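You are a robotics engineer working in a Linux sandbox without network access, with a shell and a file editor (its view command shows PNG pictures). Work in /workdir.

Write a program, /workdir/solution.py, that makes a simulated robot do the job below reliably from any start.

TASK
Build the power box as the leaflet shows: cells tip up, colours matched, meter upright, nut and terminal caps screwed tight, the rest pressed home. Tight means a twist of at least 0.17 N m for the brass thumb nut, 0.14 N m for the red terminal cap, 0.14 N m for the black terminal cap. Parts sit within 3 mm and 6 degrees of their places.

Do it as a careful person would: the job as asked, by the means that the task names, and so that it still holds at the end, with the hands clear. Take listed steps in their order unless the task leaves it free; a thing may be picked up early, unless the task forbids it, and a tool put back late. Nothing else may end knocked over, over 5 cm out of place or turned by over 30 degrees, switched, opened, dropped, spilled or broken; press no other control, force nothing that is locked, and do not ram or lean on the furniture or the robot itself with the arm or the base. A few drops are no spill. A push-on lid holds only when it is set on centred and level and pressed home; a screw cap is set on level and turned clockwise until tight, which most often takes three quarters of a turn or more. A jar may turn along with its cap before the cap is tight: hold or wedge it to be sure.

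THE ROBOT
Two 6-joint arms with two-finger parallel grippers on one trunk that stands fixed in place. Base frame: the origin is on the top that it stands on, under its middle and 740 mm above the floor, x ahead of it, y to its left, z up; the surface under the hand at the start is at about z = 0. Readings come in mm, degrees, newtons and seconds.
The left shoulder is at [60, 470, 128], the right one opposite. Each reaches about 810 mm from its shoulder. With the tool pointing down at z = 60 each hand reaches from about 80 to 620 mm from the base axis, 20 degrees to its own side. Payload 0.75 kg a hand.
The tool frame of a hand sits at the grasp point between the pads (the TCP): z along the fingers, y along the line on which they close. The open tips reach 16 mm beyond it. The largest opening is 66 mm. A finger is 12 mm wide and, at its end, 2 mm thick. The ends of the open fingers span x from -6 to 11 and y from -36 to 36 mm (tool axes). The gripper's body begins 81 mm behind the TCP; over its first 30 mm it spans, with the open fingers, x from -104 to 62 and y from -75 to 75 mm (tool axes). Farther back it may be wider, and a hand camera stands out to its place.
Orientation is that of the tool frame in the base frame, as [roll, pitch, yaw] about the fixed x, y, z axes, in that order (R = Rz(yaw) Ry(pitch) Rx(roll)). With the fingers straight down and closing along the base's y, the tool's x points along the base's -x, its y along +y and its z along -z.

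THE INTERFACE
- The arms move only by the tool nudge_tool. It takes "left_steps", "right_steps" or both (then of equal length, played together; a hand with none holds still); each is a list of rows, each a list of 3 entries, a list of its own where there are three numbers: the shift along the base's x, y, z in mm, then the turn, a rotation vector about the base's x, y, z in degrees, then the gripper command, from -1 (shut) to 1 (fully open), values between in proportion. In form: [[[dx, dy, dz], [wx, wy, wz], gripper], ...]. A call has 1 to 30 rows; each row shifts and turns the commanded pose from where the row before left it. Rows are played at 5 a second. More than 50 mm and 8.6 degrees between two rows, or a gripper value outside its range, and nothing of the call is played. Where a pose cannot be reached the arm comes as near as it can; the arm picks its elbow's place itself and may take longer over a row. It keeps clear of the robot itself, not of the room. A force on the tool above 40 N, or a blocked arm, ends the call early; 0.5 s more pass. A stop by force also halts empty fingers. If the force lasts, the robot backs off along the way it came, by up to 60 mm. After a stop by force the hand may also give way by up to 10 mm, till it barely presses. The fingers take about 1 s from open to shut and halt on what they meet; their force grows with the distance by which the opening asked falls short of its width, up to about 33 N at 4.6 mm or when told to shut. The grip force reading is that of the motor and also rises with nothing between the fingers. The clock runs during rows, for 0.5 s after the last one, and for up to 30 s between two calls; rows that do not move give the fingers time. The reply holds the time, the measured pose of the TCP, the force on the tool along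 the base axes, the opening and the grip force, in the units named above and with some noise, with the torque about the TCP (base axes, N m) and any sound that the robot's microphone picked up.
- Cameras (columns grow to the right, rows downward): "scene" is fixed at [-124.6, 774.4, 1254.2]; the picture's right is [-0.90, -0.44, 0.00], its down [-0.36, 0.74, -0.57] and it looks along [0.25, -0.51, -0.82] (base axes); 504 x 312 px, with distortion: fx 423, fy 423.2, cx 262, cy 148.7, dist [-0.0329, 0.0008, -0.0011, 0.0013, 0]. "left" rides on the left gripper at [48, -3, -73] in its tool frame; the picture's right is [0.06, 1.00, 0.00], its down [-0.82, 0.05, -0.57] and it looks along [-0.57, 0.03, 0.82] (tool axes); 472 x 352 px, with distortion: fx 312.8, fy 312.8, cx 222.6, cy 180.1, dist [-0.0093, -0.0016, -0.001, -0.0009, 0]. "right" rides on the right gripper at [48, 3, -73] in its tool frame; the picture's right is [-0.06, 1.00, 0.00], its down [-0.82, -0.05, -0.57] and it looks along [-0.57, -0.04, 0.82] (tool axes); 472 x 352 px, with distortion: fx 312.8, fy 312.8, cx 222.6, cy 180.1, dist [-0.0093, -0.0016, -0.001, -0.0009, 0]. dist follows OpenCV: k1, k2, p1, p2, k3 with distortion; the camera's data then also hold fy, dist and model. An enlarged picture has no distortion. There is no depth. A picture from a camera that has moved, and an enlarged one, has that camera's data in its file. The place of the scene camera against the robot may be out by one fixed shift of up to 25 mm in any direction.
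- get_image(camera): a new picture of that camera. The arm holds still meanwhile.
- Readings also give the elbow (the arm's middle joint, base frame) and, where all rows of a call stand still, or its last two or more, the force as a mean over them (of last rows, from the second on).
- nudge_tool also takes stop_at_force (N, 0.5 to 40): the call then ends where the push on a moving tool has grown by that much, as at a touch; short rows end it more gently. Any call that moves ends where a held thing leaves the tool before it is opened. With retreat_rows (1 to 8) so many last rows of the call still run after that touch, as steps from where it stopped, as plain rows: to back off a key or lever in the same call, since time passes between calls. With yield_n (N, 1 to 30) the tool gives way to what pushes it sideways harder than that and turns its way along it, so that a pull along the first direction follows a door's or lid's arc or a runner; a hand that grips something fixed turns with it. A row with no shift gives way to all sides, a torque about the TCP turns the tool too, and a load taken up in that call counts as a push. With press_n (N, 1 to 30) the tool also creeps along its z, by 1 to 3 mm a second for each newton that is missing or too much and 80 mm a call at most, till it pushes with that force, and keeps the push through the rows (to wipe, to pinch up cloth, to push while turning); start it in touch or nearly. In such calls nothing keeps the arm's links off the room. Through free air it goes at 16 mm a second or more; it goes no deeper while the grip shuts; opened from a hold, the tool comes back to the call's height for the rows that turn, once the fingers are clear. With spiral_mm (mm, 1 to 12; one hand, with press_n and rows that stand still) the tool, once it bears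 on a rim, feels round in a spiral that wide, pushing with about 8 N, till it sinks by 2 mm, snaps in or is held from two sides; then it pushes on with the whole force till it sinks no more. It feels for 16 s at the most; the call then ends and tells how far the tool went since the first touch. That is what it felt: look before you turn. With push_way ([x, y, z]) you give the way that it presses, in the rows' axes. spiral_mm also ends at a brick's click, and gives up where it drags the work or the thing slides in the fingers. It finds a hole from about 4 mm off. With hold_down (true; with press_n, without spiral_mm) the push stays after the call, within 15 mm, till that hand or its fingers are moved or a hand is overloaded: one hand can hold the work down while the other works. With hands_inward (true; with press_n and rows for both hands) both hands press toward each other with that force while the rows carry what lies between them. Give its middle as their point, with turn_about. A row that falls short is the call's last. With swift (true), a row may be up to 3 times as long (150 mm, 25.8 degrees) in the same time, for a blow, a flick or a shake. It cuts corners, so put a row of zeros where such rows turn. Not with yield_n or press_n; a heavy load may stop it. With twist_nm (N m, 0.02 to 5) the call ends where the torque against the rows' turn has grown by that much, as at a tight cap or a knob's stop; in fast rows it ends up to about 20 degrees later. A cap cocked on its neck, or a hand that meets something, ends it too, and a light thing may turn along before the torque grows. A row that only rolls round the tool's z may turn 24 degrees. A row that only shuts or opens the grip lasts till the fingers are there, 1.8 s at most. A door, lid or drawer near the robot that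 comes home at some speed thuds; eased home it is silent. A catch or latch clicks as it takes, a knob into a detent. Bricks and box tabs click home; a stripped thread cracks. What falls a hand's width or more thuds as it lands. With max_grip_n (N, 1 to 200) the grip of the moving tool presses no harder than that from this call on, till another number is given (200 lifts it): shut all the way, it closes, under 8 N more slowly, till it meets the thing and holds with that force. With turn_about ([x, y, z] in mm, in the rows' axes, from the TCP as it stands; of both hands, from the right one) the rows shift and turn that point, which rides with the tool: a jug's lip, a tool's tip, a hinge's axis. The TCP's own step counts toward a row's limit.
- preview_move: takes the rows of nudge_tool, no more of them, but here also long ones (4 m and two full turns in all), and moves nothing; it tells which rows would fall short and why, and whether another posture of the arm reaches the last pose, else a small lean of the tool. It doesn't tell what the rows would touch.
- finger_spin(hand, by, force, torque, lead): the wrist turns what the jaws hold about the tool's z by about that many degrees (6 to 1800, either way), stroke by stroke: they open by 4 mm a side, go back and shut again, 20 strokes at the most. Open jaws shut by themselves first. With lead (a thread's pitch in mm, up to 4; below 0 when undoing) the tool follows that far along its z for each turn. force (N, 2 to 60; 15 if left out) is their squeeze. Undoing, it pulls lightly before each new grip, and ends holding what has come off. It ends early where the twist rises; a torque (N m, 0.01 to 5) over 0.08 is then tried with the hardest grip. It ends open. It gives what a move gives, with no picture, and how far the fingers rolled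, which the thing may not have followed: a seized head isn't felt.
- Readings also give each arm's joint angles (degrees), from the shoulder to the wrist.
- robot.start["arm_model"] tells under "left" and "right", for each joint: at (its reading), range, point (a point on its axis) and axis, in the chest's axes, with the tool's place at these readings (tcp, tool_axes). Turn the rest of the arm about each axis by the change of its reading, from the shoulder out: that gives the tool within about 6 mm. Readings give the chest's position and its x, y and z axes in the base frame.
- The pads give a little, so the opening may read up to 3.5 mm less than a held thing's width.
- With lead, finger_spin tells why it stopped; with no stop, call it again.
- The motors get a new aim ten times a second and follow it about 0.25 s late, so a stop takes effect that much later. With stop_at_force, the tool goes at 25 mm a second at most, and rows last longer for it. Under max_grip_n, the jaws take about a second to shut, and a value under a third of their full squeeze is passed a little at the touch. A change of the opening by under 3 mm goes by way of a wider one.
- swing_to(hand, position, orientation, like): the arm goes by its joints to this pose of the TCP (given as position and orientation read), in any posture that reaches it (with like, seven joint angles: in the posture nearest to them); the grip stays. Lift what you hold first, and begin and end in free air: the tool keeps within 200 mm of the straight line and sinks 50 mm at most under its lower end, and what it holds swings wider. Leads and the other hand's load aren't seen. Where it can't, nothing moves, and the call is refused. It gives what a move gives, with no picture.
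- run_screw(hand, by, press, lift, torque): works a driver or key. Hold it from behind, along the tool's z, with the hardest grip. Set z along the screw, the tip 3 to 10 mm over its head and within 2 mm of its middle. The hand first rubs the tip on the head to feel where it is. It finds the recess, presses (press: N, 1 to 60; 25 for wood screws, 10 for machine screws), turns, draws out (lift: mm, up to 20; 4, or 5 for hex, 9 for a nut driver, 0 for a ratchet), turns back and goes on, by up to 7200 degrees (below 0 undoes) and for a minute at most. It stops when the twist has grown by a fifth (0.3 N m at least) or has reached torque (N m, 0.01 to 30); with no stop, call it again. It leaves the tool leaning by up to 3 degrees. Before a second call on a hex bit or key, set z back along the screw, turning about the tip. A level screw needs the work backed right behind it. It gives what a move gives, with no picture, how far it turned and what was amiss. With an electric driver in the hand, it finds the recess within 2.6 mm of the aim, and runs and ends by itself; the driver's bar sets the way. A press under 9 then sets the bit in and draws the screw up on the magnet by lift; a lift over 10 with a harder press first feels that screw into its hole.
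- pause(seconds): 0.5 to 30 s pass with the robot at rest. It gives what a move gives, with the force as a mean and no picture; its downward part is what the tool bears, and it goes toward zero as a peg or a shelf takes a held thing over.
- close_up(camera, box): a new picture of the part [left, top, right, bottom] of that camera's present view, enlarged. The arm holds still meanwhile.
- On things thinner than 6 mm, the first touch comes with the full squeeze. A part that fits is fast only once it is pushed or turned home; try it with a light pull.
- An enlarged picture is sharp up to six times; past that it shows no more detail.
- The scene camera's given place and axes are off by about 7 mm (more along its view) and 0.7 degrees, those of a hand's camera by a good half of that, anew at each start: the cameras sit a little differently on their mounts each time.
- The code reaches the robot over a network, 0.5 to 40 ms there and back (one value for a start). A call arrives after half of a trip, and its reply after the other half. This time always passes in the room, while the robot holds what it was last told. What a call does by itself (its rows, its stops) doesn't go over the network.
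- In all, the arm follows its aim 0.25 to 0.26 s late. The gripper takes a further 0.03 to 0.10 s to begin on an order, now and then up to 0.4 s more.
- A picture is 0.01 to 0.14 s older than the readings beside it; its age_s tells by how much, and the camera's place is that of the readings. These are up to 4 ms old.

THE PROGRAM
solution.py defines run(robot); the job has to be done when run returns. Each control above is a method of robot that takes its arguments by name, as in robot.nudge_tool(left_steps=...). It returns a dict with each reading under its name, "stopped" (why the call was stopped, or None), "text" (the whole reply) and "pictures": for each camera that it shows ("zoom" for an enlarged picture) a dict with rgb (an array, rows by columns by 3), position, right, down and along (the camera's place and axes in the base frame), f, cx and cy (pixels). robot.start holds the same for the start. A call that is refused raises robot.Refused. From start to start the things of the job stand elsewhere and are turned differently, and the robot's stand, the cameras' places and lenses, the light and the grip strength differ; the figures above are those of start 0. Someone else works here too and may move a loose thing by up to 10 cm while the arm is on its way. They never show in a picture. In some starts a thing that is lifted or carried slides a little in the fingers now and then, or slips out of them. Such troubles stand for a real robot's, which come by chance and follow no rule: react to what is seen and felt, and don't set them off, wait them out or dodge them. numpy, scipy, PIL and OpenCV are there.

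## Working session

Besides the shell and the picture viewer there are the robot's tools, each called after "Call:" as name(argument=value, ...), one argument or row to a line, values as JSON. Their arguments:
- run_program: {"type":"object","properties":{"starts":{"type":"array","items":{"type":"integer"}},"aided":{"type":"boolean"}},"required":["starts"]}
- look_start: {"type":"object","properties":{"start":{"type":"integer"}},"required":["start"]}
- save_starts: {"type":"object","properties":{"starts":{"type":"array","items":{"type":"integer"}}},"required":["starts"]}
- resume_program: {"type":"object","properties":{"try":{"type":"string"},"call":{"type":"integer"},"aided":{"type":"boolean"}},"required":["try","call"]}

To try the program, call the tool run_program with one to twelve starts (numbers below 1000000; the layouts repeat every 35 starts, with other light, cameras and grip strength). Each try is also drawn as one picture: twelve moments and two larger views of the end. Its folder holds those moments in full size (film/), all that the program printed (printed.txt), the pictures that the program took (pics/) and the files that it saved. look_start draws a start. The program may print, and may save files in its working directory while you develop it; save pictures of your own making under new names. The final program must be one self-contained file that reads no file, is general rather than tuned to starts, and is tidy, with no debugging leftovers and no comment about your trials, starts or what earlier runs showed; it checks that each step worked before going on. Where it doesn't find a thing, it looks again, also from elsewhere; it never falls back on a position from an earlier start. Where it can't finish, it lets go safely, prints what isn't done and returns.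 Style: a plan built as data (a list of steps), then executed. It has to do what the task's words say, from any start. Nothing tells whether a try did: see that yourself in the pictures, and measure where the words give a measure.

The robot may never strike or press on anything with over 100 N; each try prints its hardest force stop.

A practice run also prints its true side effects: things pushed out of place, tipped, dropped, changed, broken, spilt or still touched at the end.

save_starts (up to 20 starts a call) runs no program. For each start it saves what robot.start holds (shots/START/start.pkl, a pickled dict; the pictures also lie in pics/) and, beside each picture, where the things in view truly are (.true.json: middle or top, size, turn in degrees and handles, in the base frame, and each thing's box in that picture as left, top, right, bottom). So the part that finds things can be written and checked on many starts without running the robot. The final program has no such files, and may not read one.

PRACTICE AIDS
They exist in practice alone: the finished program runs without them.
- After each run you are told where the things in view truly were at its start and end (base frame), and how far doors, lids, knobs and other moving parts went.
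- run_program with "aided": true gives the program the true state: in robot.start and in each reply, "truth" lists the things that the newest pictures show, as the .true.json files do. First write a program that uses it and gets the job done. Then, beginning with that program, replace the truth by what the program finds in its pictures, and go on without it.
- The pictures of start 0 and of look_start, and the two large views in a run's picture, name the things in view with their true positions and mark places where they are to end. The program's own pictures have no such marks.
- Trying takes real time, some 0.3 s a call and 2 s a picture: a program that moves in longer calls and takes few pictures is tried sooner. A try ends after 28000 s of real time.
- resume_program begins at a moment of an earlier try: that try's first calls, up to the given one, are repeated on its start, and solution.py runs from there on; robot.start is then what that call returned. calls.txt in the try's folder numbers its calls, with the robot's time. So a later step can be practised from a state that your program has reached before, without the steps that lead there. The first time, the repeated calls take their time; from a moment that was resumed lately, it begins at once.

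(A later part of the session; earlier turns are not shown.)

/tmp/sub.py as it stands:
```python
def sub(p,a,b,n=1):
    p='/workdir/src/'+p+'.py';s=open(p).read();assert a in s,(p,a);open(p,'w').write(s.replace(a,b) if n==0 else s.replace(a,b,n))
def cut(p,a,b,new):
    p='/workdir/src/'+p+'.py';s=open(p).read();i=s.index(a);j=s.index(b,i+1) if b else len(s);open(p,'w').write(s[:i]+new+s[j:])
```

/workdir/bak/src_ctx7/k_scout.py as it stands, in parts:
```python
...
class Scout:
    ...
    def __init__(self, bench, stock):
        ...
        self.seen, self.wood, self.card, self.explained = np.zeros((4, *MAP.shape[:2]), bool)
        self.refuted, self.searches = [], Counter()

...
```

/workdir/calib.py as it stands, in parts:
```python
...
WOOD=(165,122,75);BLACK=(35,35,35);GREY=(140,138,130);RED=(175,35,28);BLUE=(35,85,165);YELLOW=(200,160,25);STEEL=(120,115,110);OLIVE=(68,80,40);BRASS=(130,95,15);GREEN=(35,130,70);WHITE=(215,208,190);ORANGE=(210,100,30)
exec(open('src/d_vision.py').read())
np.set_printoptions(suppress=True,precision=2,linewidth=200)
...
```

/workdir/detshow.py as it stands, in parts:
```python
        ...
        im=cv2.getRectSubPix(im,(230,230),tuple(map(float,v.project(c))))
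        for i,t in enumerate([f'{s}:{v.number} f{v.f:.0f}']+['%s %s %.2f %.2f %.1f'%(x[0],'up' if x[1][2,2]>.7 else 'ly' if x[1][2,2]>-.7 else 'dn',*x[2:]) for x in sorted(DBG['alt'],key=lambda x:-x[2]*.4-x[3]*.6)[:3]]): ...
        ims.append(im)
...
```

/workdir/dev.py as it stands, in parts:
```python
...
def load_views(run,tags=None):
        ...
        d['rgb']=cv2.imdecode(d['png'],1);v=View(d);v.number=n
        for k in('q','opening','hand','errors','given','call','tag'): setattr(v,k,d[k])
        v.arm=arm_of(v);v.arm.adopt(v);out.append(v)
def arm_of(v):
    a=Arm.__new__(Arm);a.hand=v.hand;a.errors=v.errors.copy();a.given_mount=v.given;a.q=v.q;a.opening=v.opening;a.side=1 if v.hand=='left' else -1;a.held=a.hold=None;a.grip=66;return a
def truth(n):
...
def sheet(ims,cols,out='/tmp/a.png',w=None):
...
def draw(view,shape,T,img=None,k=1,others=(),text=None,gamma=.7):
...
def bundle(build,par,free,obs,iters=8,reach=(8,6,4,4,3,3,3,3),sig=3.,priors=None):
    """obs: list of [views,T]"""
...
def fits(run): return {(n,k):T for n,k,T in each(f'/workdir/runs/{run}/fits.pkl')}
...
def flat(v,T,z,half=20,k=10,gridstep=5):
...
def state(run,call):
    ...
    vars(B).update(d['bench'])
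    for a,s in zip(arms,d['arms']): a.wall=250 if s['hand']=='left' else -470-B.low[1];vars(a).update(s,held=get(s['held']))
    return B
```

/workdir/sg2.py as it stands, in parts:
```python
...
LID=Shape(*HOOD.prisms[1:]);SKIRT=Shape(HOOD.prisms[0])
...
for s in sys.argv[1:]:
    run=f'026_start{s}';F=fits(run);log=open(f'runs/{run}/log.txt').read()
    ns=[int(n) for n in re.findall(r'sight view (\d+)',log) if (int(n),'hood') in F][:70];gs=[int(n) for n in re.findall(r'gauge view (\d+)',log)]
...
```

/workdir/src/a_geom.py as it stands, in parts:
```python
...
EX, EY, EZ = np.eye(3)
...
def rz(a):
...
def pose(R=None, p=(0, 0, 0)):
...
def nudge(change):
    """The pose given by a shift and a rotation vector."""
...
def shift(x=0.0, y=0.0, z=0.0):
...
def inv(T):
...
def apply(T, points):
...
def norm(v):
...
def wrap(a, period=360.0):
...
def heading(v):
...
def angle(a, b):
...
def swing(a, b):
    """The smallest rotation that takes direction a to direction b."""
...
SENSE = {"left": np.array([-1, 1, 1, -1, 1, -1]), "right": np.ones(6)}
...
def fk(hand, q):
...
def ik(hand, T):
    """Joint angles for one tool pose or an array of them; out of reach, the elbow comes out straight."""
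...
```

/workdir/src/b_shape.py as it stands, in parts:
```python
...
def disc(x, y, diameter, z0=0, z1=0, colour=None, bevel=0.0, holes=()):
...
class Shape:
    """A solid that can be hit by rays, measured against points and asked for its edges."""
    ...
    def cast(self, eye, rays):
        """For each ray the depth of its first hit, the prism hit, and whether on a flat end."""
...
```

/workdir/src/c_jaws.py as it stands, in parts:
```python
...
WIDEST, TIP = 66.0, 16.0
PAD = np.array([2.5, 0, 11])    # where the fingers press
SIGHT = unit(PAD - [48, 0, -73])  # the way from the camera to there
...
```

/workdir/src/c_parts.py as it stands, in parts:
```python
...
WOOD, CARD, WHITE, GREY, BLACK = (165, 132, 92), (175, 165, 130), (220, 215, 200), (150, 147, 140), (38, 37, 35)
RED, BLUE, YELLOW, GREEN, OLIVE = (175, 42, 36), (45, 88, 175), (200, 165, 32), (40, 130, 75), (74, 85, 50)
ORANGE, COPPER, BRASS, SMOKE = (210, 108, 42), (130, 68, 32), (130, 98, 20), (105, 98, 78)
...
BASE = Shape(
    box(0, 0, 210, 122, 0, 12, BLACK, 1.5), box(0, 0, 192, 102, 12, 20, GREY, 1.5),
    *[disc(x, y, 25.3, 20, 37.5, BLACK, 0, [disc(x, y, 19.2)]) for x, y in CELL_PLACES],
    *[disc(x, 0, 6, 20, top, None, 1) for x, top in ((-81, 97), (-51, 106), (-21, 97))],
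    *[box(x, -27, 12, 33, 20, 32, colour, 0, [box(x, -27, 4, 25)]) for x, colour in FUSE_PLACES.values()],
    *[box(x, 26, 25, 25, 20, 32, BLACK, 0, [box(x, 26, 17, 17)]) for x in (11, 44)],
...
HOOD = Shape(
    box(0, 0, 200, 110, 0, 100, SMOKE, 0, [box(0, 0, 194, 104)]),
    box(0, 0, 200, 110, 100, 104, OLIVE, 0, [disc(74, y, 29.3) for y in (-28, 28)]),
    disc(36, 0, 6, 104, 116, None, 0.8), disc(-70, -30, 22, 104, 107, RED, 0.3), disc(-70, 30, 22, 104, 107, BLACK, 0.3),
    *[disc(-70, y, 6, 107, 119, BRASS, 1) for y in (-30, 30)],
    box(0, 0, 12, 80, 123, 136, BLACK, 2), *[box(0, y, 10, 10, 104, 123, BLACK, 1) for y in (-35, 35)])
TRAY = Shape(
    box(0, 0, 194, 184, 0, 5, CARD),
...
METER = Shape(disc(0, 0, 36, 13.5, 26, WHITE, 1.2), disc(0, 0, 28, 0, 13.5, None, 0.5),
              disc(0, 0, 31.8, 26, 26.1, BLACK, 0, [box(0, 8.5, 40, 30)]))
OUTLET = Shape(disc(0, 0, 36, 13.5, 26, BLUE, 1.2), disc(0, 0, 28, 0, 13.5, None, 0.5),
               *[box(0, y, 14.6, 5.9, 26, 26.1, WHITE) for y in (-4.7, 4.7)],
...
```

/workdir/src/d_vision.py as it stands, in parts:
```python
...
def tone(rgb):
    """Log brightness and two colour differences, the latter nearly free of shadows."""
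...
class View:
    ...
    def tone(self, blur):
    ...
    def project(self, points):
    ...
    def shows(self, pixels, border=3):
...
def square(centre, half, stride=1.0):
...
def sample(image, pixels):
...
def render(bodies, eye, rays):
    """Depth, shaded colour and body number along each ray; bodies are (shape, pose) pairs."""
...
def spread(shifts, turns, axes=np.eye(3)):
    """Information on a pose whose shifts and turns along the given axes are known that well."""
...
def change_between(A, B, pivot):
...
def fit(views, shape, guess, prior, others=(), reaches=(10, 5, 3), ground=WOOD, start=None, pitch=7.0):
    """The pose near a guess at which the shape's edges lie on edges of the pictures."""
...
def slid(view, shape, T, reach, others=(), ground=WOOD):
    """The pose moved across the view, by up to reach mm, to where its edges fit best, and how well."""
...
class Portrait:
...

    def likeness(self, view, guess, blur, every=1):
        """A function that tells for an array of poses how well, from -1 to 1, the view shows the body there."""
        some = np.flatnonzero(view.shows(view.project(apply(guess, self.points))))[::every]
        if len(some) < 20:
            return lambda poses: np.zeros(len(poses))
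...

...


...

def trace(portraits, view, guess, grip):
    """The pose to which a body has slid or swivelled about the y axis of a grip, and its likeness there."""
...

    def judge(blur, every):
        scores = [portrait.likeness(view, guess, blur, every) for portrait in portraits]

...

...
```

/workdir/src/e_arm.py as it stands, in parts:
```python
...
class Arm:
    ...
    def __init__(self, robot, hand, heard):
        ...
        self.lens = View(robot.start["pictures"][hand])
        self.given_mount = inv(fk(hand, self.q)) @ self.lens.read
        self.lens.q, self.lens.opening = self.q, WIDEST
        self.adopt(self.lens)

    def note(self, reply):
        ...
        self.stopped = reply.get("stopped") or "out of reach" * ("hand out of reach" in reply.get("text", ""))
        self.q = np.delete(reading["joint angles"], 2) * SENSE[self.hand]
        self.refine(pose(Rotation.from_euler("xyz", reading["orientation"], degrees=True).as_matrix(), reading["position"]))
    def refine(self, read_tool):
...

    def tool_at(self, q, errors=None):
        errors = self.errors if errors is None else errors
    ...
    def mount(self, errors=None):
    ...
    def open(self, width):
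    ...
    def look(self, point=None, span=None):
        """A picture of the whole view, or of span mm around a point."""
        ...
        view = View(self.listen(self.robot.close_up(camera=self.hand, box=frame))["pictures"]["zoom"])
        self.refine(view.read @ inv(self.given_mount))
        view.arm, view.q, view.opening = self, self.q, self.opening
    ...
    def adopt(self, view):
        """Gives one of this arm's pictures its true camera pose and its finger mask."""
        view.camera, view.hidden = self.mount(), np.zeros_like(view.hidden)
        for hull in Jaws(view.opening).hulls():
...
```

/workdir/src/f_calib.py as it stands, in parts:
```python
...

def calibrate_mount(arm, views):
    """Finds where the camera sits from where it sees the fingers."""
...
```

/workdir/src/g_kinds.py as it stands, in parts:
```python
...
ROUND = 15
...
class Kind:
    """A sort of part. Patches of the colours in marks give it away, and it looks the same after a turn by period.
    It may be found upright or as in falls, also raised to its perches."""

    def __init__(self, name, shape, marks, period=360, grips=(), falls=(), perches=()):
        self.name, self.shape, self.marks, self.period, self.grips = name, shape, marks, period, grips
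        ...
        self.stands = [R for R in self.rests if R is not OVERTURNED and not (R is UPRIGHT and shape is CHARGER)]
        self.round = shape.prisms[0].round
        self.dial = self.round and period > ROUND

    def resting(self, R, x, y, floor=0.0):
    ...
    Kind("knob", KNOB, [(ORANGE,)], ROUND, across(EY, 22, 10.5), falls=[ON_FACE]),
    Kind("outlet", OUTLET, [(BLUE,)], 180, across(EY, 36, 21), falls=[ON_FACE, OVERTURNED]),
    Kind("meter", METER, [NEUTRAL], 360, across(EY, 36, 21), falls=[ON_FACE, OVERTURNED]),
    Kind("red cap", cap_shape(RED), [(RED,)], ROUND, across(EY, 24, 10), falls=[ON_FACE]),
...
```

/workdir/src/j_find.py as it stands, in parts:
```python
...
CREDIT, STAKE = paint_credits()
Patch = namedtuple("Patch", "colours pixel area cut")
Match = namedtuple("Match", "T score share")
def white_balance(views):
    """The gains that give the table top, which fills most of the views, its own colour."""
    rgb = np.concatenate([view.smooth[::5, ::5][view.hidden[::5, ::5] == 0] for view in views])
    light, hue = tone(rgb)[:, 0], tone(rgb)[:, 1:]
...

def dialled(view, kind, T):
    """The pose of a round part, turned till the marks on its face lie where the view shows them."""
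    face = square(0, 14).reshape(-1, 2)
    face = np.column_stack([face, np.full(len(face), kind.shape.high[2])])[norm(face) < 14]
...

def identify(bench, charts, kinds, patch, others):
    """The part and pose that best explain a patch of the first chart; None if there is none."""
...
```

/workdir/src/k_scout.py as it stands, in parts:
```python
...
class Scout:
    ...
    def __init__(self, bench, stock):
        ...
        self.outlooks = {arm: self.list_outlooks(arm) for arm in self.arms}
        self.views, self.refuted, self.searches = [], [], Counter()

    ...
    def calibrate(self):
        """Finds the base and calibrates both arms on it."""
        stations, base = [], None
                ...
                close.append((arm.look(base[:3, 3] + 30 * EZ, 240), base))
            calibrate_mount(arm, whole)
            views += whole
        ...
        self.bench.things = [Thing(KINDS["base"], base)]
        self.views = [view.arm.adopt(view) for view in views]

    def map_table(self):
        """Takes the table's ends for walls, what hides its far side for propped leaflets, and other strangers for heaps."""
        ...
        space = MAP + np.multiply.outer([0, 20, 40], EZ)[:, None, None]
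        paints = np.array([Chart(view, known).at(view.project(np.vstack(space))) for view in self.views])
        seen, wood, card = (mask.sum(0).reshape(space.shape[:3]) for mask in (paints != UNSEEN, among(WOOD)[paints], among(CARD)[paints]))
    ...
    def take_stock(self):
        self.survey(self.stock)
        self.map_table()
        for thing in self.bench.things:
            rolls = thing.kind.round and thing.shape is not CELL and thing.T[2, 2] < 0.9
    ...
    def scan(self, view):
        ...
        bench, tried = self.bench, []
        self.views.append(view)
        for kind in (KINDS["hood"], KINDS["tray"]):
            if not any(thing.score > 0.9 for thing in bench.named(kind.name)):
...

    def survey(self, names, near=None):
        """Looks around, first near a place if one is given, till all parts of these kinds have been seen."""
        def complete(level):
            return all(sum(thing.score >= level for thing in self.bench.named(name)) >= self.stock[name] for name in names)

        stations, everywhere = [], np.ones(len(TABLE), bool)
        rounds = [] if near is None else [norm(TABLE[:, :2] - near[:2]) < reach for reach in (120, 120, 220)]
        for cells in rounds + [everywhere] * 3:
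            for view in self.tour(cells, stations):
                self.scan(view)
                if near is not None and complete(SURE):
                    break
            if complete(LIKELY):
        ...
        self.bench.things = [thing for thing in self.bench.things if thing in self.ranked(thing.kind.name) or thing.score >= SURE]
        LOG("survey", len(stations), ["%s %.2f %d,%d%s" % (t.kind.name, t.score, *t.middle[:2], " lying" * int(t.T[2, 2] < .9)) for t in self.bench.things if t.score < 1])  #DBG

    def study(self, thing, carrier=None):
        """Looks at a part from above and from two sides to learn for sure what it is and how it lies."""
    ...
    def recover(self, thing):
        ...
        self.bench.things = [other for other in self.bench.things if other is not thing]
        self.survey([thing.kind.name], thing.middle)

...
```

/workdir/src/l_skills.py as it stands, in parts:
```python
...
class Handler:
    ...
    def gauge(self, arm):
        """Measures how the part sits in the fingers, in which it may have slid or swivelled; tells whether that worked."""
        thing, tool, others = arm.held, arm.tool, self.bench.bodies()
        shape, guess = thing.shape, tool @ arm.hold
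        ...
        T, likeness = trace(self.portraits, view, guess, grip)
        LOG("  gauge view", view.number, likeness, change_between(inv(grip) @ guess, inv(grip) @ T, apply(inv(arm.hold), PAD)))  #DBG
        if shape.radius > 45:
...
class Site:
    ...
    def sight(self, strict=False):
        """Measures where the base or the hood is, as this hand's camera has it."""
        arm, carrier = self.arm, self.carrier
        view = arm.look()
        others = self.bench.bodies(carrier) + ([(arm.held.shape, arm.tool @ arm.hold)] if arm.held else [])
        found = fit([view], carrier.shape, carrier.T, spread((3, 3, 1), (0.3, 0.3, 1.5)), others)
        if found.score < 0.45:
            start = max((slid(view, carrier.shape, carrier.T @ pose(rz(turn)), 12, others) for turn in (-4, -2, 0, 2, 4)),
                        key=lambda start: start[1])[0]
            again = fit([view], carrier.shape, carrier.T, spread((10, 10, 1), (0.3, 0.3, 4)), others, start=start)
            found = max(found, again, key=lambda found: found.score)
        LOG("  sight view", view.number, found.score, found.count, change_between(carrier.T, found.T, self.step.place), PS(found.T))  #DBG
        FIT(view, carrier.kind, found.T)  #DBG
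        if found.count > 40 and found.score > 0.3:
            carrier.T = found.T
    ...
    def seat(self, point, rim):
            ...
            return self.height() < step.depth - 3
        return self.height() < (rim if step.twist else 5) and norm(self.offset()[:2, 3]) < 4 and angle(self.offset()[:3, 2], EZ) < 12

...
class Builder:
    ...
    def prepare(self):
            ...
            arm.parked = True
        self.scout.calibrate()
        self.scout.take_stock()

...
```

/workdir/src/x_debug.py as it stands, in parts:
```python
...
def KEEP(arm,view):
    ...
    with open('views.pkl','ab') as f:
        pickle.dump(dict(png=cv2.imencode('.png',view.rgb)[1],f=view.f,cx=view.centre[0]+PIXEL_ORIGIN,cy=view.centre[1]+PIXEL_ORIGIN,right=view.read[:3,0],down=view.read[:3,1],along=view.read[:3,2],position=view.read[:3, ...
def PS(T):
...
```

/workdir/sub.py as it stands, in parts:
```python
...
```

```bash
cd /workdir && cp -r src bak/src_026 && cat > /tmp/e1.py <<'EOF'
exec(open('/workdir/sub.py').read())
# 1 readings vs pictures
sub('e_arm','''        self.given_mount = inv(fk(hand, self.q)) @ self.lens.read
        self.lens.q, self.lens.opening = self.q, WIDEST
''','''        self.given_mount, self.bias = inv(fk(hand, self.q)) @ self.lens.read, np.eye(4)
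        self.lens.reading, self.lens.opening = self.q, WIDEST
''')
cut('e_arm','''        self.q = np.delete(reading["joint angles"], 2) * SENSE[self.hand]''','''    def tool_at(''','''        R = Rotation.from_euler("xyz", reading["orientation"], degrees=True).as_matrix()
        self.q = self.refined(np.delete(reading["joint angles"], 2) * SENSE[self.hand], pose(R, reading["position"]))

    def refined(self, q, read_tool):
        """The joint angles behind a reading of the tool's pose, which is finer than their own."""
        finer = ik(self.hand, read_tool)
        return finer if np.abs(finer - q).max() < 6 else q

''')
cut('e_arm','''        self.refine(view.read @ inv(self.given_mount))''','''        view.camera, view.hidden = self.mount()''','''        view.arm, view.reading, view.opening = self, self.q, self.opening
        self.q = self.adopt(view).q
        KEEP(self, view)  #DBG
        return view

    def adopt(self, view):
        """Gives one of this arm's pictures its joint angles, its true camera pose and its finger mask."""
        view.q = self.refined(view.reading, self.bias @ view.read @ inv(self.given_mount))
''')
sub('f_calib','''def calibrate_mount(arm, views):''','''def reconcile(arm, views):
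    """Makes the camera's places, as the pictures give them, agree with the readings taken just before."""
    def misses(x):
        return np.concatenate([x / 10] + [
            change_between(shift(*x[6:]) @ view.read, fk(arm.hand, view.reading) @ arm.given_mount @ nudge(x[:6]), np.zeros(3))
            * [1, 1, 1, 5, 5, 5] for view in views])

    x = least_squares(misses, np.zeros(9), loss="soft_l1", f_scale=0.2, max_nfev=20).x
    LOG("reconcile", x, np.abs(misses(x)[9:]).max())  #DBG
    arm.given_mount, arm.bias = arm.given_mount @ nudge(x[:6]), shift(*x[6:])


def calibrate_mount(arm, views):''')
sub('k_scout','''            calibrate_mount(arm, whole)''','''            reconcile(arm, whole)
            calibrate_mount(arm, whole)''')
sub('x_debug','given=arm.given_mount,','given=arm.given_mount,bias=arm.bias,reading=view.reading,')
cut('l_skills','''        thing, tool, others = arm.held, arm.tool, self.bench.bodies()''','''        LOG("  gauge view"''','''        thing, shape, others = arm.held, arm.held.shape, self.bench.bodies()
        view = arm.look(apply(arm.tool @ arm.hold, shape.middle), 2 * shape.radius + 14)
        guess, grip = arm.tool @ arm.hold, arm.tool @ pose(swing(EZ, SIGHT), PAD)
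        T, likeness = trace(self.portraits, view, guess, grip, others)
''')
# 2 hidden portrait points
sub('d_vision','def likeness(self, view, guess, blur, every=1):','def likeness(self, view, guess, others, blur, every):')
sub('d_vision','''        some = np.flatnonzero(view.shows(view.project(apply(guess, self.points))))[::every]
''','''        eye, placed = view.camera[:3, 3], apply(guess, self.points)
        some = np.flatnonzero(view.shows(view.project(placed)) & (render(others, eye, placed - eye)[0] > 0.99))[::every]
''')
sub('d_vision','def trace(portraits, view, guess, grip):','def trace(portraits, view, guess, grip, others):')
sub('d_vision','portrait.likeness(view, guess, blur, every)','portrait.likeness(view, guess, others, blur, every)')
sub('l_skills','norm(self.offset()[:2, 3]) < 4 and angle(self.offset()[:3, 2], EZ) < 12','norm(self.offset()[:2, 3]) < 8 and angle(self.offset()[:3, 2], EZ) < 15')
# 5 memory
sub('k_scout','self.views, self.refuted, self.searches = [], [], Counter()','self.refuted, self.searches = [], Counter()')
sub('k_scout','''        """Finds the base and calibrates both arms on it."""''','''        """Finds the base and calibrates both arms on it; gives the views of the table that were taken."""''')
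sub('k_scout','        self.views = [view.arm.adopt(view) for view in views]','        return [view.arm.adopt(view) for view in views]')
sub('k_scout','def map_table(self):','def map_table(self, views):')
sub('k_scout','for view in self.views])','for view in views])')
sub('k_scout','''        self.survey(self.stock)
        self.map_table()
''','''        self.map_table(self.calibrate() + self.survey(self.stock, 3))
''')
sub('k_scout','        self.views.append(view)\n','')
cut('k_scout','    def survey(self','        def complete(level)','''    def survey(self, names, laps, near=None):
        """Looks around, first near a place if one is given, till all parts of these kinds have been seen; gives the views."""
''')
sub('k_scout','stations, everywhere = [], np.ones(len(TABLE), bool)','stations, views, everywhere = [], [], np.ones(len(TABLE), bool)')
sub('k_scout','[everywhere] * 3','[everywhere] * laps')
sub('k_scout','''                self.scan(view)
''','''                self.scan(view)
                views.append(view)
''')
sub('k_scout','''if t.score < 1])  #DBG
''','''if t.score < 1])  #DBG
        return views
''')
sub('k_scout','''        self.survey(self.stock)

    def recover''','''        self.survey([name], 2)

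    def recover''')
sub('k_scout','self.survey([thing.kind.name], thing.middle)','self.survey([thing.kind.name], 1, thing.middle)')
sub('l_skills','''        self.scout.calibrate()
''','')
# 4 sight
sub('c_parts','TRAY = Shape(','LID = Shape(*HOOD.prisms[1:])\nTRAY = Shape(')
cut('l_skills','''        arm, carrier = self.arm, self.carrier
        view = arm.look()''','''        LOG("  sight view"''','''        arm, carrier = self.arm, self.carrier
        view, (shape, floor) = arm.look(), (LID, 12) if carrier.shape is HOOD else (BASE, 0)
        level = rz(heading(carrier.T[:, 0]))
        guess = pose(level, [*(self.frame[:3, 3] - level @ self.step.place)[:2], floor])
        others = self.bench.bodies(carrier) + ([(arm.held.shape, arm.tool @ arm.hold)] if arm.held else [])
        found = fit([view], shape, guess, spread((3, 3, 1), (0.3, 0.3, 1.5)), others)
        if found.score < 0.45:
            start = max((slid(view, shape, guess @ pose(rz(turn)), 12, others) for turn in (-4, -2, 0, 2, 4)),
                        key=lambda start: start[1])[0]
            again = fit([view], shape, guess, spread((10, 10, 1), (0.3, 0.3, 4)), others, start=start)
            found = max(found, again, key=lambda found: found.score)
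''')
EOF
./py /tmp/e1.py; sed -i "s/for k in('q','opening','hand','errors','given','call','tag'): setattr(v,k,d\[k\])/for k in('q','opening','hand','errors','given','call','tag'): setattr(v,k,d[k])\n        v.bias=d.get('bias',np.eye(4));v.reading=d.get('reading',d['q'])/; s/a.given_mount=v.given;/a.given_mount=v.given;a.bias=v.bias;/" dev.py; sed -i "s/for a,s in zip(arms,d\['arms'\]): a.wall/for a,s in zip(arms,d['arms']): a.bias=np.eye(4);a.wall/" dev.py; cat sg.py | head -12; time ./py sg2.py 10 6
```

```text
exec(open('/workdir/dev.py').read())
run=sys.argv[1].replace('_','_start');ns=[int(x) for x in sys.argv[2].split(',')]
F=fits(run);ims=[]
for v in load_views(run,lambda d,n:n in ns):
    B=state(run,v.call);name='hood' if (v.number,'hood') in F else 'base';c=B.named(name)[0]
    T=F[max(n for n,k in F if k==name and n<ns[0]),name];c.T=T
    st=[d for d in each(f'runs/{run}/states.pkl') if d['calls']<=v.call][-1]['step'];step=PLAN[st]
    others=B.bodies(c)+[(KINDS[step.part].shape,T@shift(*step.place)@shift(z=3))]
    R=rz(heading(T[:,0]));p=apply(T,step.place)-R@step.place;L=pose(R,[*p[:2],12*(name=='hood')])
    def rep(tag,f): print(v.number,tag,'%.2f'%f.score,f.count,change_between(L,f.T,step.place))
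    P=spread((3,3,1),(.3,.3,1.5))
    f=fit([v],c.shape,T,P,others);rep('old ',f)
10 old 42 score [0.08 0.17 0.58] count 35.0 xy [0.79 4.03 7.24] z [1.71 4.51] yaw [2.23 4.56] 379
10 lid 42 score [0.07 0.18 0.53] count 43.0 xy [0.7  3.39 5.78] z [1.85 3.62] yaw [1.57 4.44] 424
10 lid2 42 score [0.1  0.19 0.59] count 43.0 xy [0.58 4.23 6.48] z [1.52 3.85] yaw [1.54 6.3 ] 386
10 lid3 42 score [0.1  0.17 0.62] count 43.0 xy [0.6  4.27 5.26] z [1.98 3.91] yaw [1.7  4.93] 379
6 old 58 score [0.34 0.49 0.63] count 30.0 xy [0.31 1.21 2.56] z [0.96 2.17] yaw [0.6 1.2] 422
6 lid 58 score [0.36 0.51 0.62] count 29.0 xy [0.3  1.03 2.58] z [0.79 2.42] yaw [0.62 1.14] 422
6 lid2 58 score [0.36 0.53 0.62] count 29.0 xy [0.28 1.27 2.95] z [0.83 2.04] yaw [0.62 1.82] 504
6 lid3 58 score [0.35 0.52 0.63] count 29.0 xy [0.29 1.12 2.95] z [1.02 2.01] yaw [0.61 2.09] 504
real	0m9.710s
user	0m9.380s
sys	0m0.269s
```

```bash
cd /workdir && time ./py sg2.py 0 1 5 7 8 11 | cut -c1-150
```

```text
0 old 34 score [0.44 0.51 0.64] count 43.0 xy [0.33 1.1  1.53] z [0.64 1.53] yaw [0.42 1.07] 480
0 lid 34 score [0.49 0.54 0.67] count 65.0 xy [0.35 1.13 2.31] z [0.76 1.4 ] yaw [0.43 1.1 ] 410
0 lid2 34 score [0.5  0.57 0.68] count 65.0 xy [0.34 1.   2.29] z [0.75 1.26] yaw [0.43 1.11] 410
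0 lid3 34 score [0.48 0.57 0.68] count 65.0 xy [0.33 1.09 2.29] z [0.88 1.39] yaw [0.46 1.11] 410
1 old 38 score [0.22 0.5  0.67] count 26.0 xy [0.32 1.24 2.99] z [1.   1.78] yaw [0.9  1.76] 419
1 lid 38 score [0.22 0.55 0.67] count 40.0 xy [0.3  0.98 2.48] z [0.7  2.07] yaw [0.54 2.09] 396
1 lid2 38 score [0.22 0.58 0.68] count 40.0 xy [0.29 0.82 2.5 ] z [0.78 1.9 ] yaw [0.63 2.03] 396
1 lid3 38 score [0.22 0.57 0.68] count 40.0 xy [0.27 0.82 2.48] z [0.7  1.02] yaw [0.42 2.06] 396
5 old 38 score [0.3  0.43 0.57] count 45.0 xy [0.43 1.03 3.72] z [0.66 1.36] yaw [0.53 2.2 ] 453
5 lid 38 score [0.34 0.46 0.57] count 64.0 xy [0.44 1.18 4.4 ] z [0.86 1.37] yaw [0.51 2.66] 453
5 lid2 38 score [0.35 0.47 0.57] count 64.0 xy [0.5  1.09 4.42] z [1.01 1.35] yaw [0.56 2.68] 453
5 lid3 38 score [0.35 0.48 0.59] count 65.0 xy [0.46 1.44 5.89] z [1.01 1.4 ] yaw [0.6  3.22] 440
7 old 36 score [0.35 0.46 0.61] count 25.0 xy [0.42 2.2  5.26] z [0.89 1.05] yaw [0.59 1.38] 490
7 lid 36 score [0.34 0.46 0.59] count 37.0 xy [0.44 2.1  5.03] z [0.97 1.95] yaw [0.42 1.24] 490
7 lid2 36 score [0.35 0.47 0.6 ] count 37.0 xy [0.45 2.11 4.92] z [1.02 1.87] yaw [0.49 1.22] 490
7 lid3 36 score [0.3  0.48 0.6 ] count 36.0 xy [0.41 1.87 2.73] z [1.02 1.88] yaw [0.82 1.34] 544
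8 old 37 score [0.25 0.35 0.62] count 50.0 xy [0.41 1.39 1.84] z [0.62 1.24] yaw [0.57 1.24] 378
8 lid 37 score [0.28 0.36 0.63] count 70.0 xy [0.39 1.37 1.67] z [0.67 1.31] yaw [0.57 1.13] 333
8 lid2 37 score [0.28 0.36 0.64] count 70.0 xy [0.4  1.17 1.96] z [0.68 1.44] yaw [0.52 0.74] 378
8 lid3 37 score [0.28 0.36 0.6 ] count 76.0 xy [0.41 1.32 1.96] z [0.65 1.58] yaw [0.69 1.59] 378
11 old 25 score [0.24 0.44 0.59] count 23.0 xy [0.33 1.18 2.75] z [1.05 1.23] yaw [0.69 1.72] 593
11 lid 25 score [0.26 0.46 0.59] count 36.0 xy [0.34 0.84 2.68] z [0.82 1.76] yaw [0.38 1.65] 593
11 lid2 25 score [0.26 0.45 0.59] count 36.0 xy [0.31 0.84 2.74] z [0.78 1.76] yaw [0.39 1.75] 593
11 lid3 25 score [0.26 0.44 0.59] count 36.0 xy [0.32 0.83 2.81] z [0.78 1.77] yaw [0.39 1.91] 593
real	0m15.297s
user	0m14.570s
sys	0m0.641s
```

```bash
cd /workdir && cat > /tmp/m1.py <<'EOF'
exec(open('/workdir/dev.py').read())
ims=[];D=[]
for s in range(12):
    run=f'026_start{s}';F=fits(run);log=open(f'runs/{run}/log.txt').read()
    ns=[n for n,k in F if k=='meter']
    for v in load_views(run,lambda d,n:n in ns[:16]):
        v.smooth=None;D.append((s,v,F[v.number,'meter']))
        im=cv2.resize(flat(v,F[v.number,'meter'],26,20,3,50),(112,112));cv2.putText(im,f'{s}:{v.number}',(1,10),0,.35,(255,0,0),1);ims.append(im)
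print(len(ims));sheet(ims[:130],13)
EOF
./py /tmp/m1.py
```

```text
97
```

View /tmp/a.png

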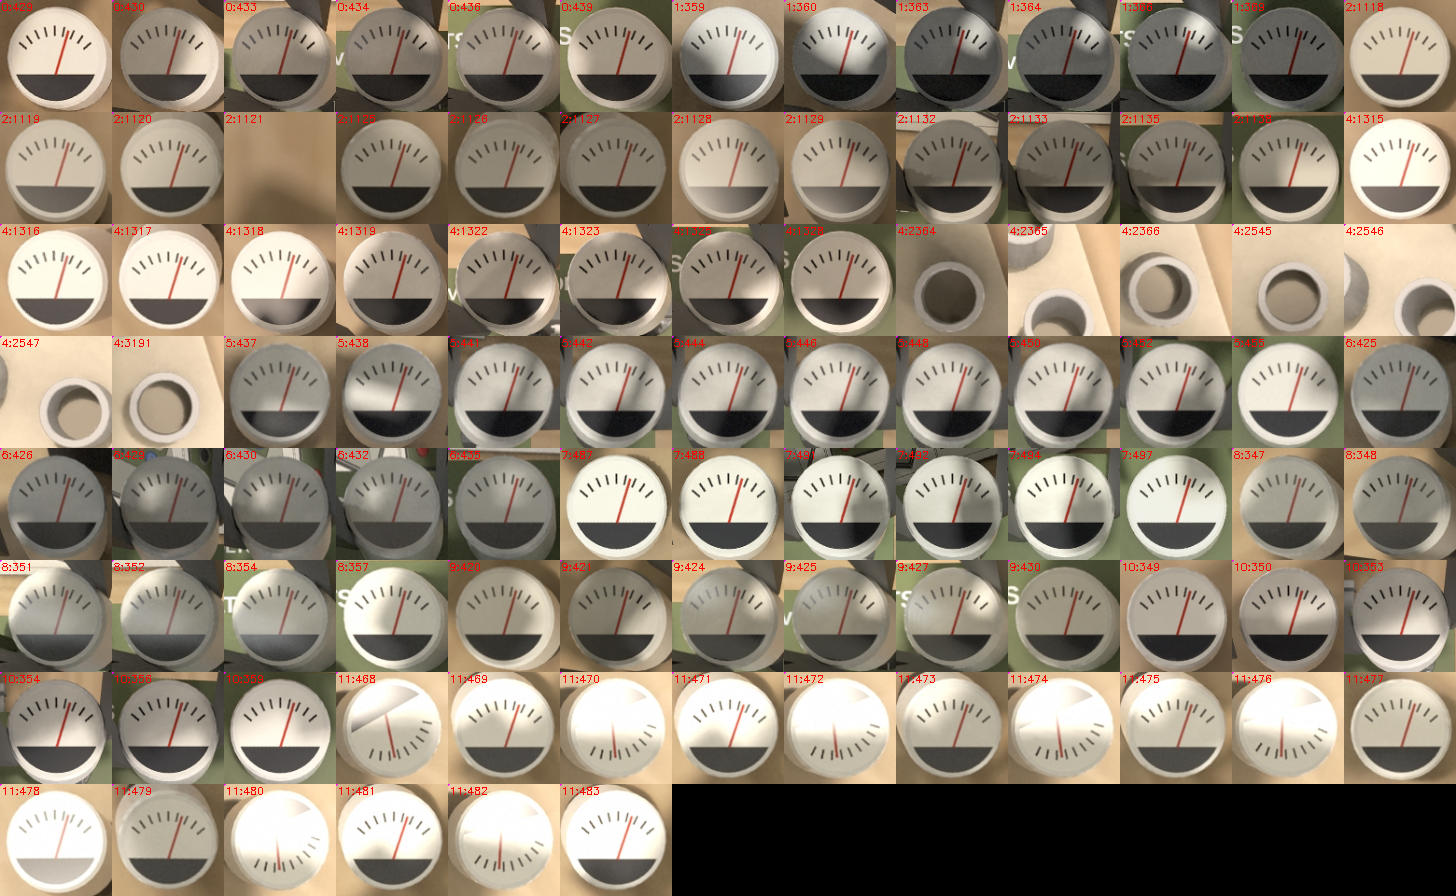

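```bash
cd /workdir && cat > /tmp/m2.py <<'EOF'
exec(open('/workdir/dev.py').read())
ims=[]
for s,ns in ((0,[429]),(4,[1315,1316,1317]),(7,[487,488]),(2,[1118])):
    run=f'026_start{s}';F=fits(run)
    for v in load_views(run,lambda d,n:n in ns): ims.append(flat(v,F[v.number,'meter'],26,20,12,5))
sheet([np.mean(ims,0).astype(np.uint8),ims[5]],2)
EOF
./py /tmp/m2.py
```

```text
(no output)
```

View /tmp/a.png

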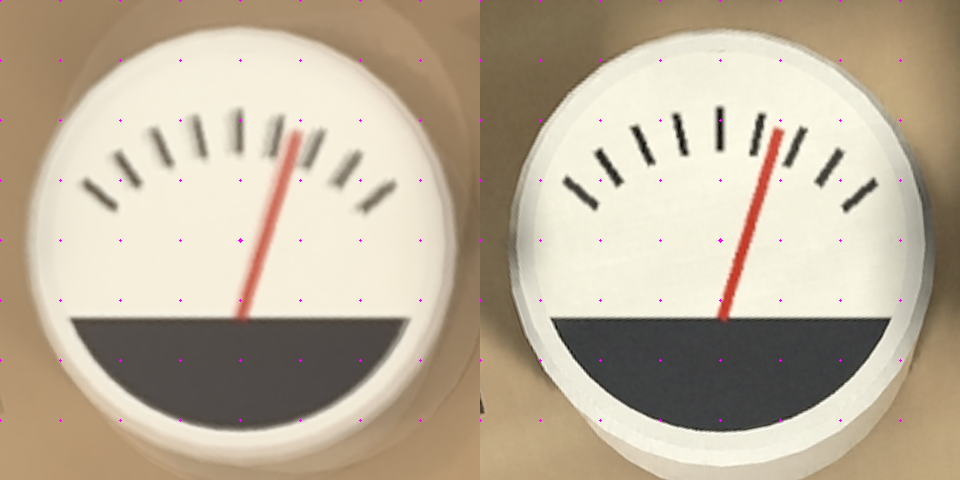

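```bash
cd /workdir && cat > /tmp/e2.py <<'EOF'
exec(open('/workdir/sub.py').read())
sub('c_parts','OUTLET = Shape(','''DIAL = Shape(*METER.prisms, *[disc(*rz(-17)[:2, 1] * r - [0, 6.5], 1.2, 26, 26.2, RED) for r in range(17)],
             *[disc(*rz(a)[:2, 1] * r - [0, 6.5], 1.0, 26, 26.1, BLACK) for a in range(-48, 49, 12) for r in (15, 16, 17)])
OUTLET = Shape(''')
sub('g_kinds','''    It may be found upright or as in falls, also raised to its perches."""''','''    It may be found upright or as in falls, also raised to its perches. A dial is its shape with the marks on its face."""''')
sub('g_kinds','falls=(), perches=()):','falls=(), perches=(), dial=None):')
sub('g_kinds','''        self.round = shape.prisms[0].round
        self.dial = self.round and period > ROUND
''','''        self.round, self.dial = shape.prisms[0].round, dial
''')
sub('g_kinds','180, across(EY, 36, 21), falls=[ON_FACE, OVERTURNED])','180, across(EY, 36, 21), falls=[ON_FACE, OVERTURNED], dial=OUTLET)')
sub('g_kinds','360, across(EY, 36, 21), falls=[ON_FACE, OVERTURNED])','360, across(EY, 36, 21), falls=[ON_FACE, OVERTURNED], dial=DIAL)')
cut('j_find','''    face = square(0, 14).reshape(-1, 2)''','''def identify(''','''    def detail(rgb):
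        tones = tone(cv2.GaussianBlur(rgb, (0, 0), 1.6))
        return np.clip((tones - cv2.GaussianBlur(tones, (0, 0), 4)) * [1, 2, 1], -0.3, 0.3) * (norm(grid) < 14.5)[..., None]

    grid = square(0, 30, 0.5)
    face = np.dstack([grid, np.full(grid.shape[:2], kind.shape.high[2])])
    marks = detail(kind.dial.colours[kind.dial.cast(1e4 * EZ, face.reshape(-1, 3) - 1e4 * EZ)[1]].reshape(face.shape))
    pixels = view.project(apply(T, face))
    seen = detail(sample(view.smooth, pixels)) * view.shows(pixels.reshape(-1, 2)).reshape(*grid.shape[:2], 1)
    turn = max(np.arange(0, kind.period, 2) - kind.period / 2,
               key=lambda turn: np.sum(marks * sample(seen, 30 + 2 * grid @ rz(turn)[:2, :2].T)))
    return T @ pose(rz(turn))


''')
EOF
./py /tmp/e2.py; cat > /tmp/m3.py <<'EOF'
exec(open('/workdir/dev.py').read())
rng=np.random.default_rng(0)
for name in('meter','outlet'):
  out=[];t=time.time()
  for s in range(12):
    run=f'026_start{s}';F=fits(run);ns=[n for n,k in F if k==name]
    for v in load_views(run,lambda d,n:n in ns[:16]):
        T=F[v.number,name];r=[]
        for i in range(5):
            G=T@pose(rz(rng.uniform(-90,90)),rng.normal(0,.7,3)*(i>0))
            r.append(wrap(heading((inv(T)@dialled(v,KINDS[name],G))[:,0]),KINDS[name].period))
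        out.append(r)
        if np.abs(r).max()>9: print(name,s,v.number,np.round(r))
  o=np.abs(out);print(name,len(o),np.percentile(o[:,0],[50,80]),np.percentile(o[:,1:],[50,80]),time.time()-t)
EOF
./py /tmp/m3.py
```

```text
meter 1 363 [ 2.  1. -1.  2. 11.]
meter 2 1119 [ -1.   0. -13.  -2.  -0.]
meter 2 1121 [-23. -19. -19. -25. -17.]
meter 4 2364 [ 136.  133. -162.  157.  145.]
meter 4 2365 [-16. -23. -19. -23. -20.]
meter 4 2366 [101.  32. 102.  26.  22.]
meter 4 2545 [167. 110. 169. 157. 153.]
meter 4 2546 [29. 18. 34. 42. 22.]
meter 4 2547 [-81. -49. -42. -45. -77.]
meter 4 3191 [ 71.  67.  71. 134.  74.]
meter 6 429 [ 1. -3.  1.  0. 13.]
meter 11 468 [-147.  109. -147. -146. -150.]
meter 11 469 [-1. -2. -9. -9. -6.]
meter 11 470 [-155. -155. -150. -151. -162.]
meter 11 471 [ -2.  -1. -13.  -3.  -2.]
meter 11 472 [-159. -156. -158. -164. -154.]
meter 11 473 [-2. -0. -1. -2. 11.]
meter 11 474 [-158. -158. -158. -156. -149.]
meter 11 475 [-0.  1. -9. -4. -1.]
meter 11 476 [-167. -164. -165. -169. -157.]
meter 11 477 [ -0.   0.  -6.  -5. -12.]
meter 11 480 [-156.   -2.   -3.   -4.   -3.]
meter 11 482 [-162. -165. -161. -163. -168.]
meter 97 [0.71 1.95] [1.67 6.11] 8.29813289642334
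outlet 2 1105 [ -0.  -0.   1. -87.   2.]
outlet 4 1302 [ -1. -82.   4.  -1.   3.]
outlet 5 426 [  0.   0.   1. -21.   3.]
outlet 6 423 [-1. 84. -2.  0. -1.]
outlet 9 410 [  0.   4.  -4. -11.  -4.]
outlet 9 414 [  0.  -0.   0. -19.   0.]
outlet 10 339 [  1.   1.  -0. -13.  -1.]
outlet 10 345 [ 1. -1. 83.  1.  0.]
outlet 11 457 [ -1.  -1.   2. -10.  -0.]
outlet 11 464 [  1.  -0. -83.  79.  -0.]
outlet 11 467 [ -1.  -2. -13.  -4.   2.]
outlet 72 [0.57 0.83] [0.82 1.96] 3.1242740154266357
```

```bash
cd /workdir && cat > /tmp/e2.py <<'EOF'
exec(open('/workdir/sub.py').read())
cut('j_find','''    def detail(rgb):''','''def identify(''','''    def detail(rgb):
        tones = tone(cv2.GaussianBlur(rgb, (0, 0), 1.4))
        return np.clip((tones - cv2.GaussianBlur(tones, (0, 0), 4)) * np.float32([1, 2, 1]), -0.3, 0.3)

    def likeness(turn):
        turned = sample(marks, 33 + 2 * grid[4:-4, 4:-4] @ rz(turn)[:2, :2])
        return cv2.matchTemplate(seen, turned, cv2.TM_CCORR).max()

    grid = square(0, 33, 0.5)
    face = np.column_stack([grid.reshape(-1, 2), np.full(grid.size // 2, kind.shape.high[2])])
    marks = detail(kind.dial.colours[kind.dial.cast(1e4 * EZ, face - 1e4 * EZ)[1].reshape(grid.shape[:2])])
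    pixels = view.project(apply(T, face))
    seen = detail(sample(view.smooth, pixels.reshape(grid.shape)))
    marks[norm(grid) > 14] = seen[~view.shows(pixels).reshape(grid.shape[:2]) | (norm(grid) > 15)] = 0
    return T @ pose(rz(max(np.arange(0, kind.period, 2) - kind.period / 2, key=likeness)))


''')
EOF
./py /tmp/e2.py; ./py /tmp/m3.py
```

```text
meter 2 1121 [-21. -19. -19. -19. -21.]
meter 4 2364 [158. 157. 152. 157. 155.]
meter 4 2365 [-12. -11. -11. -31. -12.]
meter 4 2366 [81. 82. 82. 80. 76.]
meter 4 2545 [143. 130. 147. 135. 133.]
meter 4 2546 [39. 30. 44. 38. 28.]
meter 4 2547 [-165. -165. -158. -165. -157.]
meter 4 3191 [91. 89. 95. 96. 98.]
meter 11 468 [-149. -149. -149. -150. -150.]
meter 11 470 [-157. -159. -158. -157. -158.]
meter 11 472 [-157. -156. -158. -156. -156.]
meter 11 474 [-154. -156. -158. -156. -155.]
meter 11 476 [-165. -164. -165. -165. -165.]
meter 11 480 [-158. -158. -157. -158. -157.]
meter 11 482 [-166. -167. -165. -165. -166.]
meter 97 [0.65 1.58] [0.68 1.45] 96.2142493724823
outlet 72 [0.57 0.83] [0.55 0.87] 36.388836145401
```

```bash
cd /workdir && cat > /tmp/e2.py <<'EOF'
exec(open('/workdir/sub.py').read())
cut('j_find','''def dialled(''','''def identify(''','''def fine_print(rgb):
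    """The small detail of a picture of a face, which outlasts shadows and glare."""
    tones = tone(cv2.GaussianBlur(rgb, (0, 0), 1.4))
    return np.clip((tones - cv2.GaussianBlur(tones, (0, 0), 4)) * np.float32([1, 2, 1]), -0.3, 0.3) * (norm(FACE) < 14.5)[..., None]


@functools.lru_cache
def dial_marks(kind):
    """The points of a dial's face, and its fine print after each turn by two degrees."""
    face = np.dstack([FACE, np.full(FACE.shape[:2], kind.shape.high[2])]).reshape(-1, 3)
    marks = fine_print(kind.dial.colours[kind.dial.cast(1e4 * EZ, face - 1e4 * EZ)[1].reshape(FACE.shape[:2])])
    turned = [sample(marks, 2 * (FACE[3:-3, 3:-3] @ rz(turn)[:2, :2] - FACE[0, 0])) for turn in range(0, kind.period, 2)]
    return face, np.array(turned)


def dialled(view, kind, T):
    """The pose of a round part, turned till the marks on its face lie where the view shows them."""
    face, marks = dial_marks(kind)
    pixels = view.project(apply(T, face))
    seen = fine_print(sample(view.smooth, pixels.reshape(FACE.shape))) * view.shows(pixels).reshape(*FACE.shape[:2], 1)
    windows = np.lib.stride_tricks.sliding_window_view(seen, marks.shape[1:]).reshape(-1, marks[0].size)
    return T @ pose(rz(2 * (windows @ marks.reshape(len(marks), -1).T).max(0).argmax()))


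''')
sub('j_find','Patch = namedtuple','FACE = square(0, 32, 0.5)\nPatch = namedtuple')
EOF
./py /tmp/e2.py; ./py /tmp/m3.py; grep -n "dialled" src/[a-m]*.py
```

```text
meter 2 1121 [-21. -19. -19.  -7. -21.]
meter 4 2364 [152. 151. 148. 157. 149.]
meter 4 2365 [-32. -31. -31. -33. -14.]
meter 4 2366 [81. 84. 86. 84. 82.]
meter 4 2545 [149. 162. 153. 143. 139.]
meter 4 2546 [33. 24. 34. 40. 28.]
meter 4 2547 [ -43.  -55. -160. -163. -159.]
meter 4 3191 [119. 125.  89.  90.  92.]
meter 11 468 [-149. -149. -149. -150. -150.]
meter 11 470 [-157. -159. -158. -157. -158.]
meter 11 472 [-157. -156. -158. -156. -156.]
meter 11 474 [-154. -156. -158. -156. -155.]
meter 11 476 [-165. -164. -165. -165. -165.]
meter 11 480 [-158. -158. -157. -158. -157.]
meter 11 482 [-166. -167. -165. -165. -166.]
meter 97 [0.61 1.47] [0.7  1.52] 2.4974617958068848
outlet 72 [0.57 0.83] [0.55 0.88] 1.3441669940948486
src/j_find.py:136:            found = fit(views, shape, dialled(views[0], kind, found.T), prior, others, reaches=(5, 3), pitch=5)
src/j_find.py:160:def dialled(view, kind, T):
src/l_skills.py:58:            T = fit([view], shape, dialled(view, thing.kind, T), spread(0.1, (0.1, 0.1, 3), T), others, reaches=(6, 3)).T
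src/l_skills.py:297:            T = fit([view], shape, dialled(view, self.kind, T), spread(0.3, (0.3, 0.3, 3), T), others, reaches=(6, 3)).T
```

```bash
cd /workdir && cat > /tmp/e2.py <<'EOF'
exec(open('/workdir/sub.py').read())
sub('j_find','''    turned = [sample(marks, 2 * (FACE[3:-3, 3:-3] @ rz(turn)[:2, :2] - FACE[0, 0])) for turn in range(0, kind.period, 2)]
    return face, np.array(turned)
''','''    turns = [rz(turn - kind.period / 2) for turn in range(0, kind.period, 2)]
    return face, turns, np.array([sample(marks, 2 * (FACE[3:-3, 3:-3] @ R[:2, :2] - FACE[0, 0])) for R in turns])
''')
sub('j_find','''"""The points of a dial's face, and its fine print after each turn by two degrees."""''','''"""The points of a dial's face, the turns that it may have, and its fine print after each."""''')
sub('j_find','face, marks = dial_marks(kind)','face, turns, marks = dial_marks(kind)')
sub('j_find','pose(rz(2 * (windows @ marks.reshape(len(marks), -1).T).max(0).argmax()))','pose(turns[(windows @ marks.reshape(len(marks), -1).T).max(0).argmax()])')
EOF
./py /tmp/e2.py; ./py /tmp/m3.py | tail -2; cat > /tmp/c1.py <<'EOF'
exec(open('/workdir/dev.py').read())
for name,col,p in(('knob',ORANGE,dict(D=22,h=15.3,d=18.7,H=18)),('red cap',RED,dict(D=24,h=17,d=20.4,H=20)),('black cap',BLACK,dict(D=24,h=17,d=20.4,H=20))):
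    obs=[]
    for s in range(12):
        run=f'026_start{s}';F=fits(run);log=open(f'runs/{run}/log.txt').read()
        ns=[int(n) for n in re.findall(r'between view (\d+)',log) if (int(n),name) in F][:3]
        for v in load_views(run,lambda d,n:n in ns):
            T=F[v.number,name]
            if T[2,2]>.9: obs.append([[v],T])
    old=KINDS[name].shape
    build=lambda D,h,d,H:Shape(disc(0,0,D,0,h,col,.3),disc(0,0,d,H-1.4,H,col))
    r=[fit(vs,old,T,spread((5,5,.7),(1,1,1)),reaches=(10,6,3),pitch=5) for vs,T in obs];print(name,'old',np.round([f.score for f in r],2))
    q=bundle(build,p,['h','d'],[list(o) for o in obs],priors=spread((5,5,1),(1,1,1)))
    q=bundle(build,p,['h','d','H'],[list(o) for o in obs],priors=spread((5,5,1),(1,1,1)))
    for P in(p,q):
        r2=[fit(vs,build(**P),T,spread((5,5,.7),(1,1,1)),reaches=(10,6,3),pitch=5) for vs,T in obs];print('new',np.round([f.score for f in r2],2),np.round([norm(a.T[:3,3]-b.T[:3,3]) for a,b in zip(r,r2)],1))
    if name!='knob': DBG.setdefault('ims',[]).extend(draw(o[0][0],build(**q),f.T) for o,f in list(zip(obs,r2))[:3])
sheet(DBG['ims'],3,w=1500)
EOF
./py /tmp/c1.py
```

```text
meter 97 [0.61 1.47] [0.7  1.52] 2.2351295948028564
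outlet 72 [0.57 0.83] [0.55 0.88] 1.374490737915039
knob old [0.46 0.4  0.43 0.39 0.41 0.45 0.66 0.32 0.34 0.52 0.35]
score 0.51 h=16.4 d=18.9
score 0.52 h=15.3 d=18.8 H=16.9
new [0.5  0.36 0.42 0.39 0.48 0.52 0.75 0.33 0.43 0.53 0.38] [0.1 1.2 0.9 0.3 0.2 0.4 0.1 1.4 1.7 0.1 1.8]
new [0.54 0.49 0.52 0.43 0.52 0.59 0.76 0.47 0.44 0.57 0.43] [0.2 0.7 0.2 0.4 0.1 0.3 0.1 0.6 1.3 0.1 1.1]
red cap old [0.34 0.7  0.33 0.43 0.7  0.34 0.4  0.63 0.67 0.35 0.24]
score 0.55 h=18.0 d=20.1
score 0.60 h=16.4 d=20.1 H=18.3
new [0.43 0.7  0.4  0.4  0.72 0.36 0.4  0.69 0.71 0.42 0.25] [3.  0.2 1.5 0.3 0.1 1.4 1.6 0.2 0.2 2.8 0.9]
new [0.69 0.77 0.54 0.5  0.78 0.65 0.53 0.77 0.8  0.62 0.23] [1.6 1.3 4.4 1.  0.6 3.8 1.2 0.7 0.6 1.6 0.6]
black cap old [0.3  0.25 0.28 0.23 0.53 0.31 0.65 0.17 0.27 0.5 ]
score 0.42 h=17.7 d=20.1
score 0.45 h=15.9 d=20.1 H=18.1
new [0.33 0.27 0.34 0.27 0.56 0.38 0.61 0.19 0.33 0.63] [1.8 0.  1.6 0.3 0.5 1.8 1.4 0.1 2.  0.1]
new [0.51 0.28 0.39 0.26 0.65 0.45 0.69 0.29 0.32 0.72] [3.6 1.2 3.2 0.9 1.1 2.7 1.2 2.3 1.9 1.1]
```

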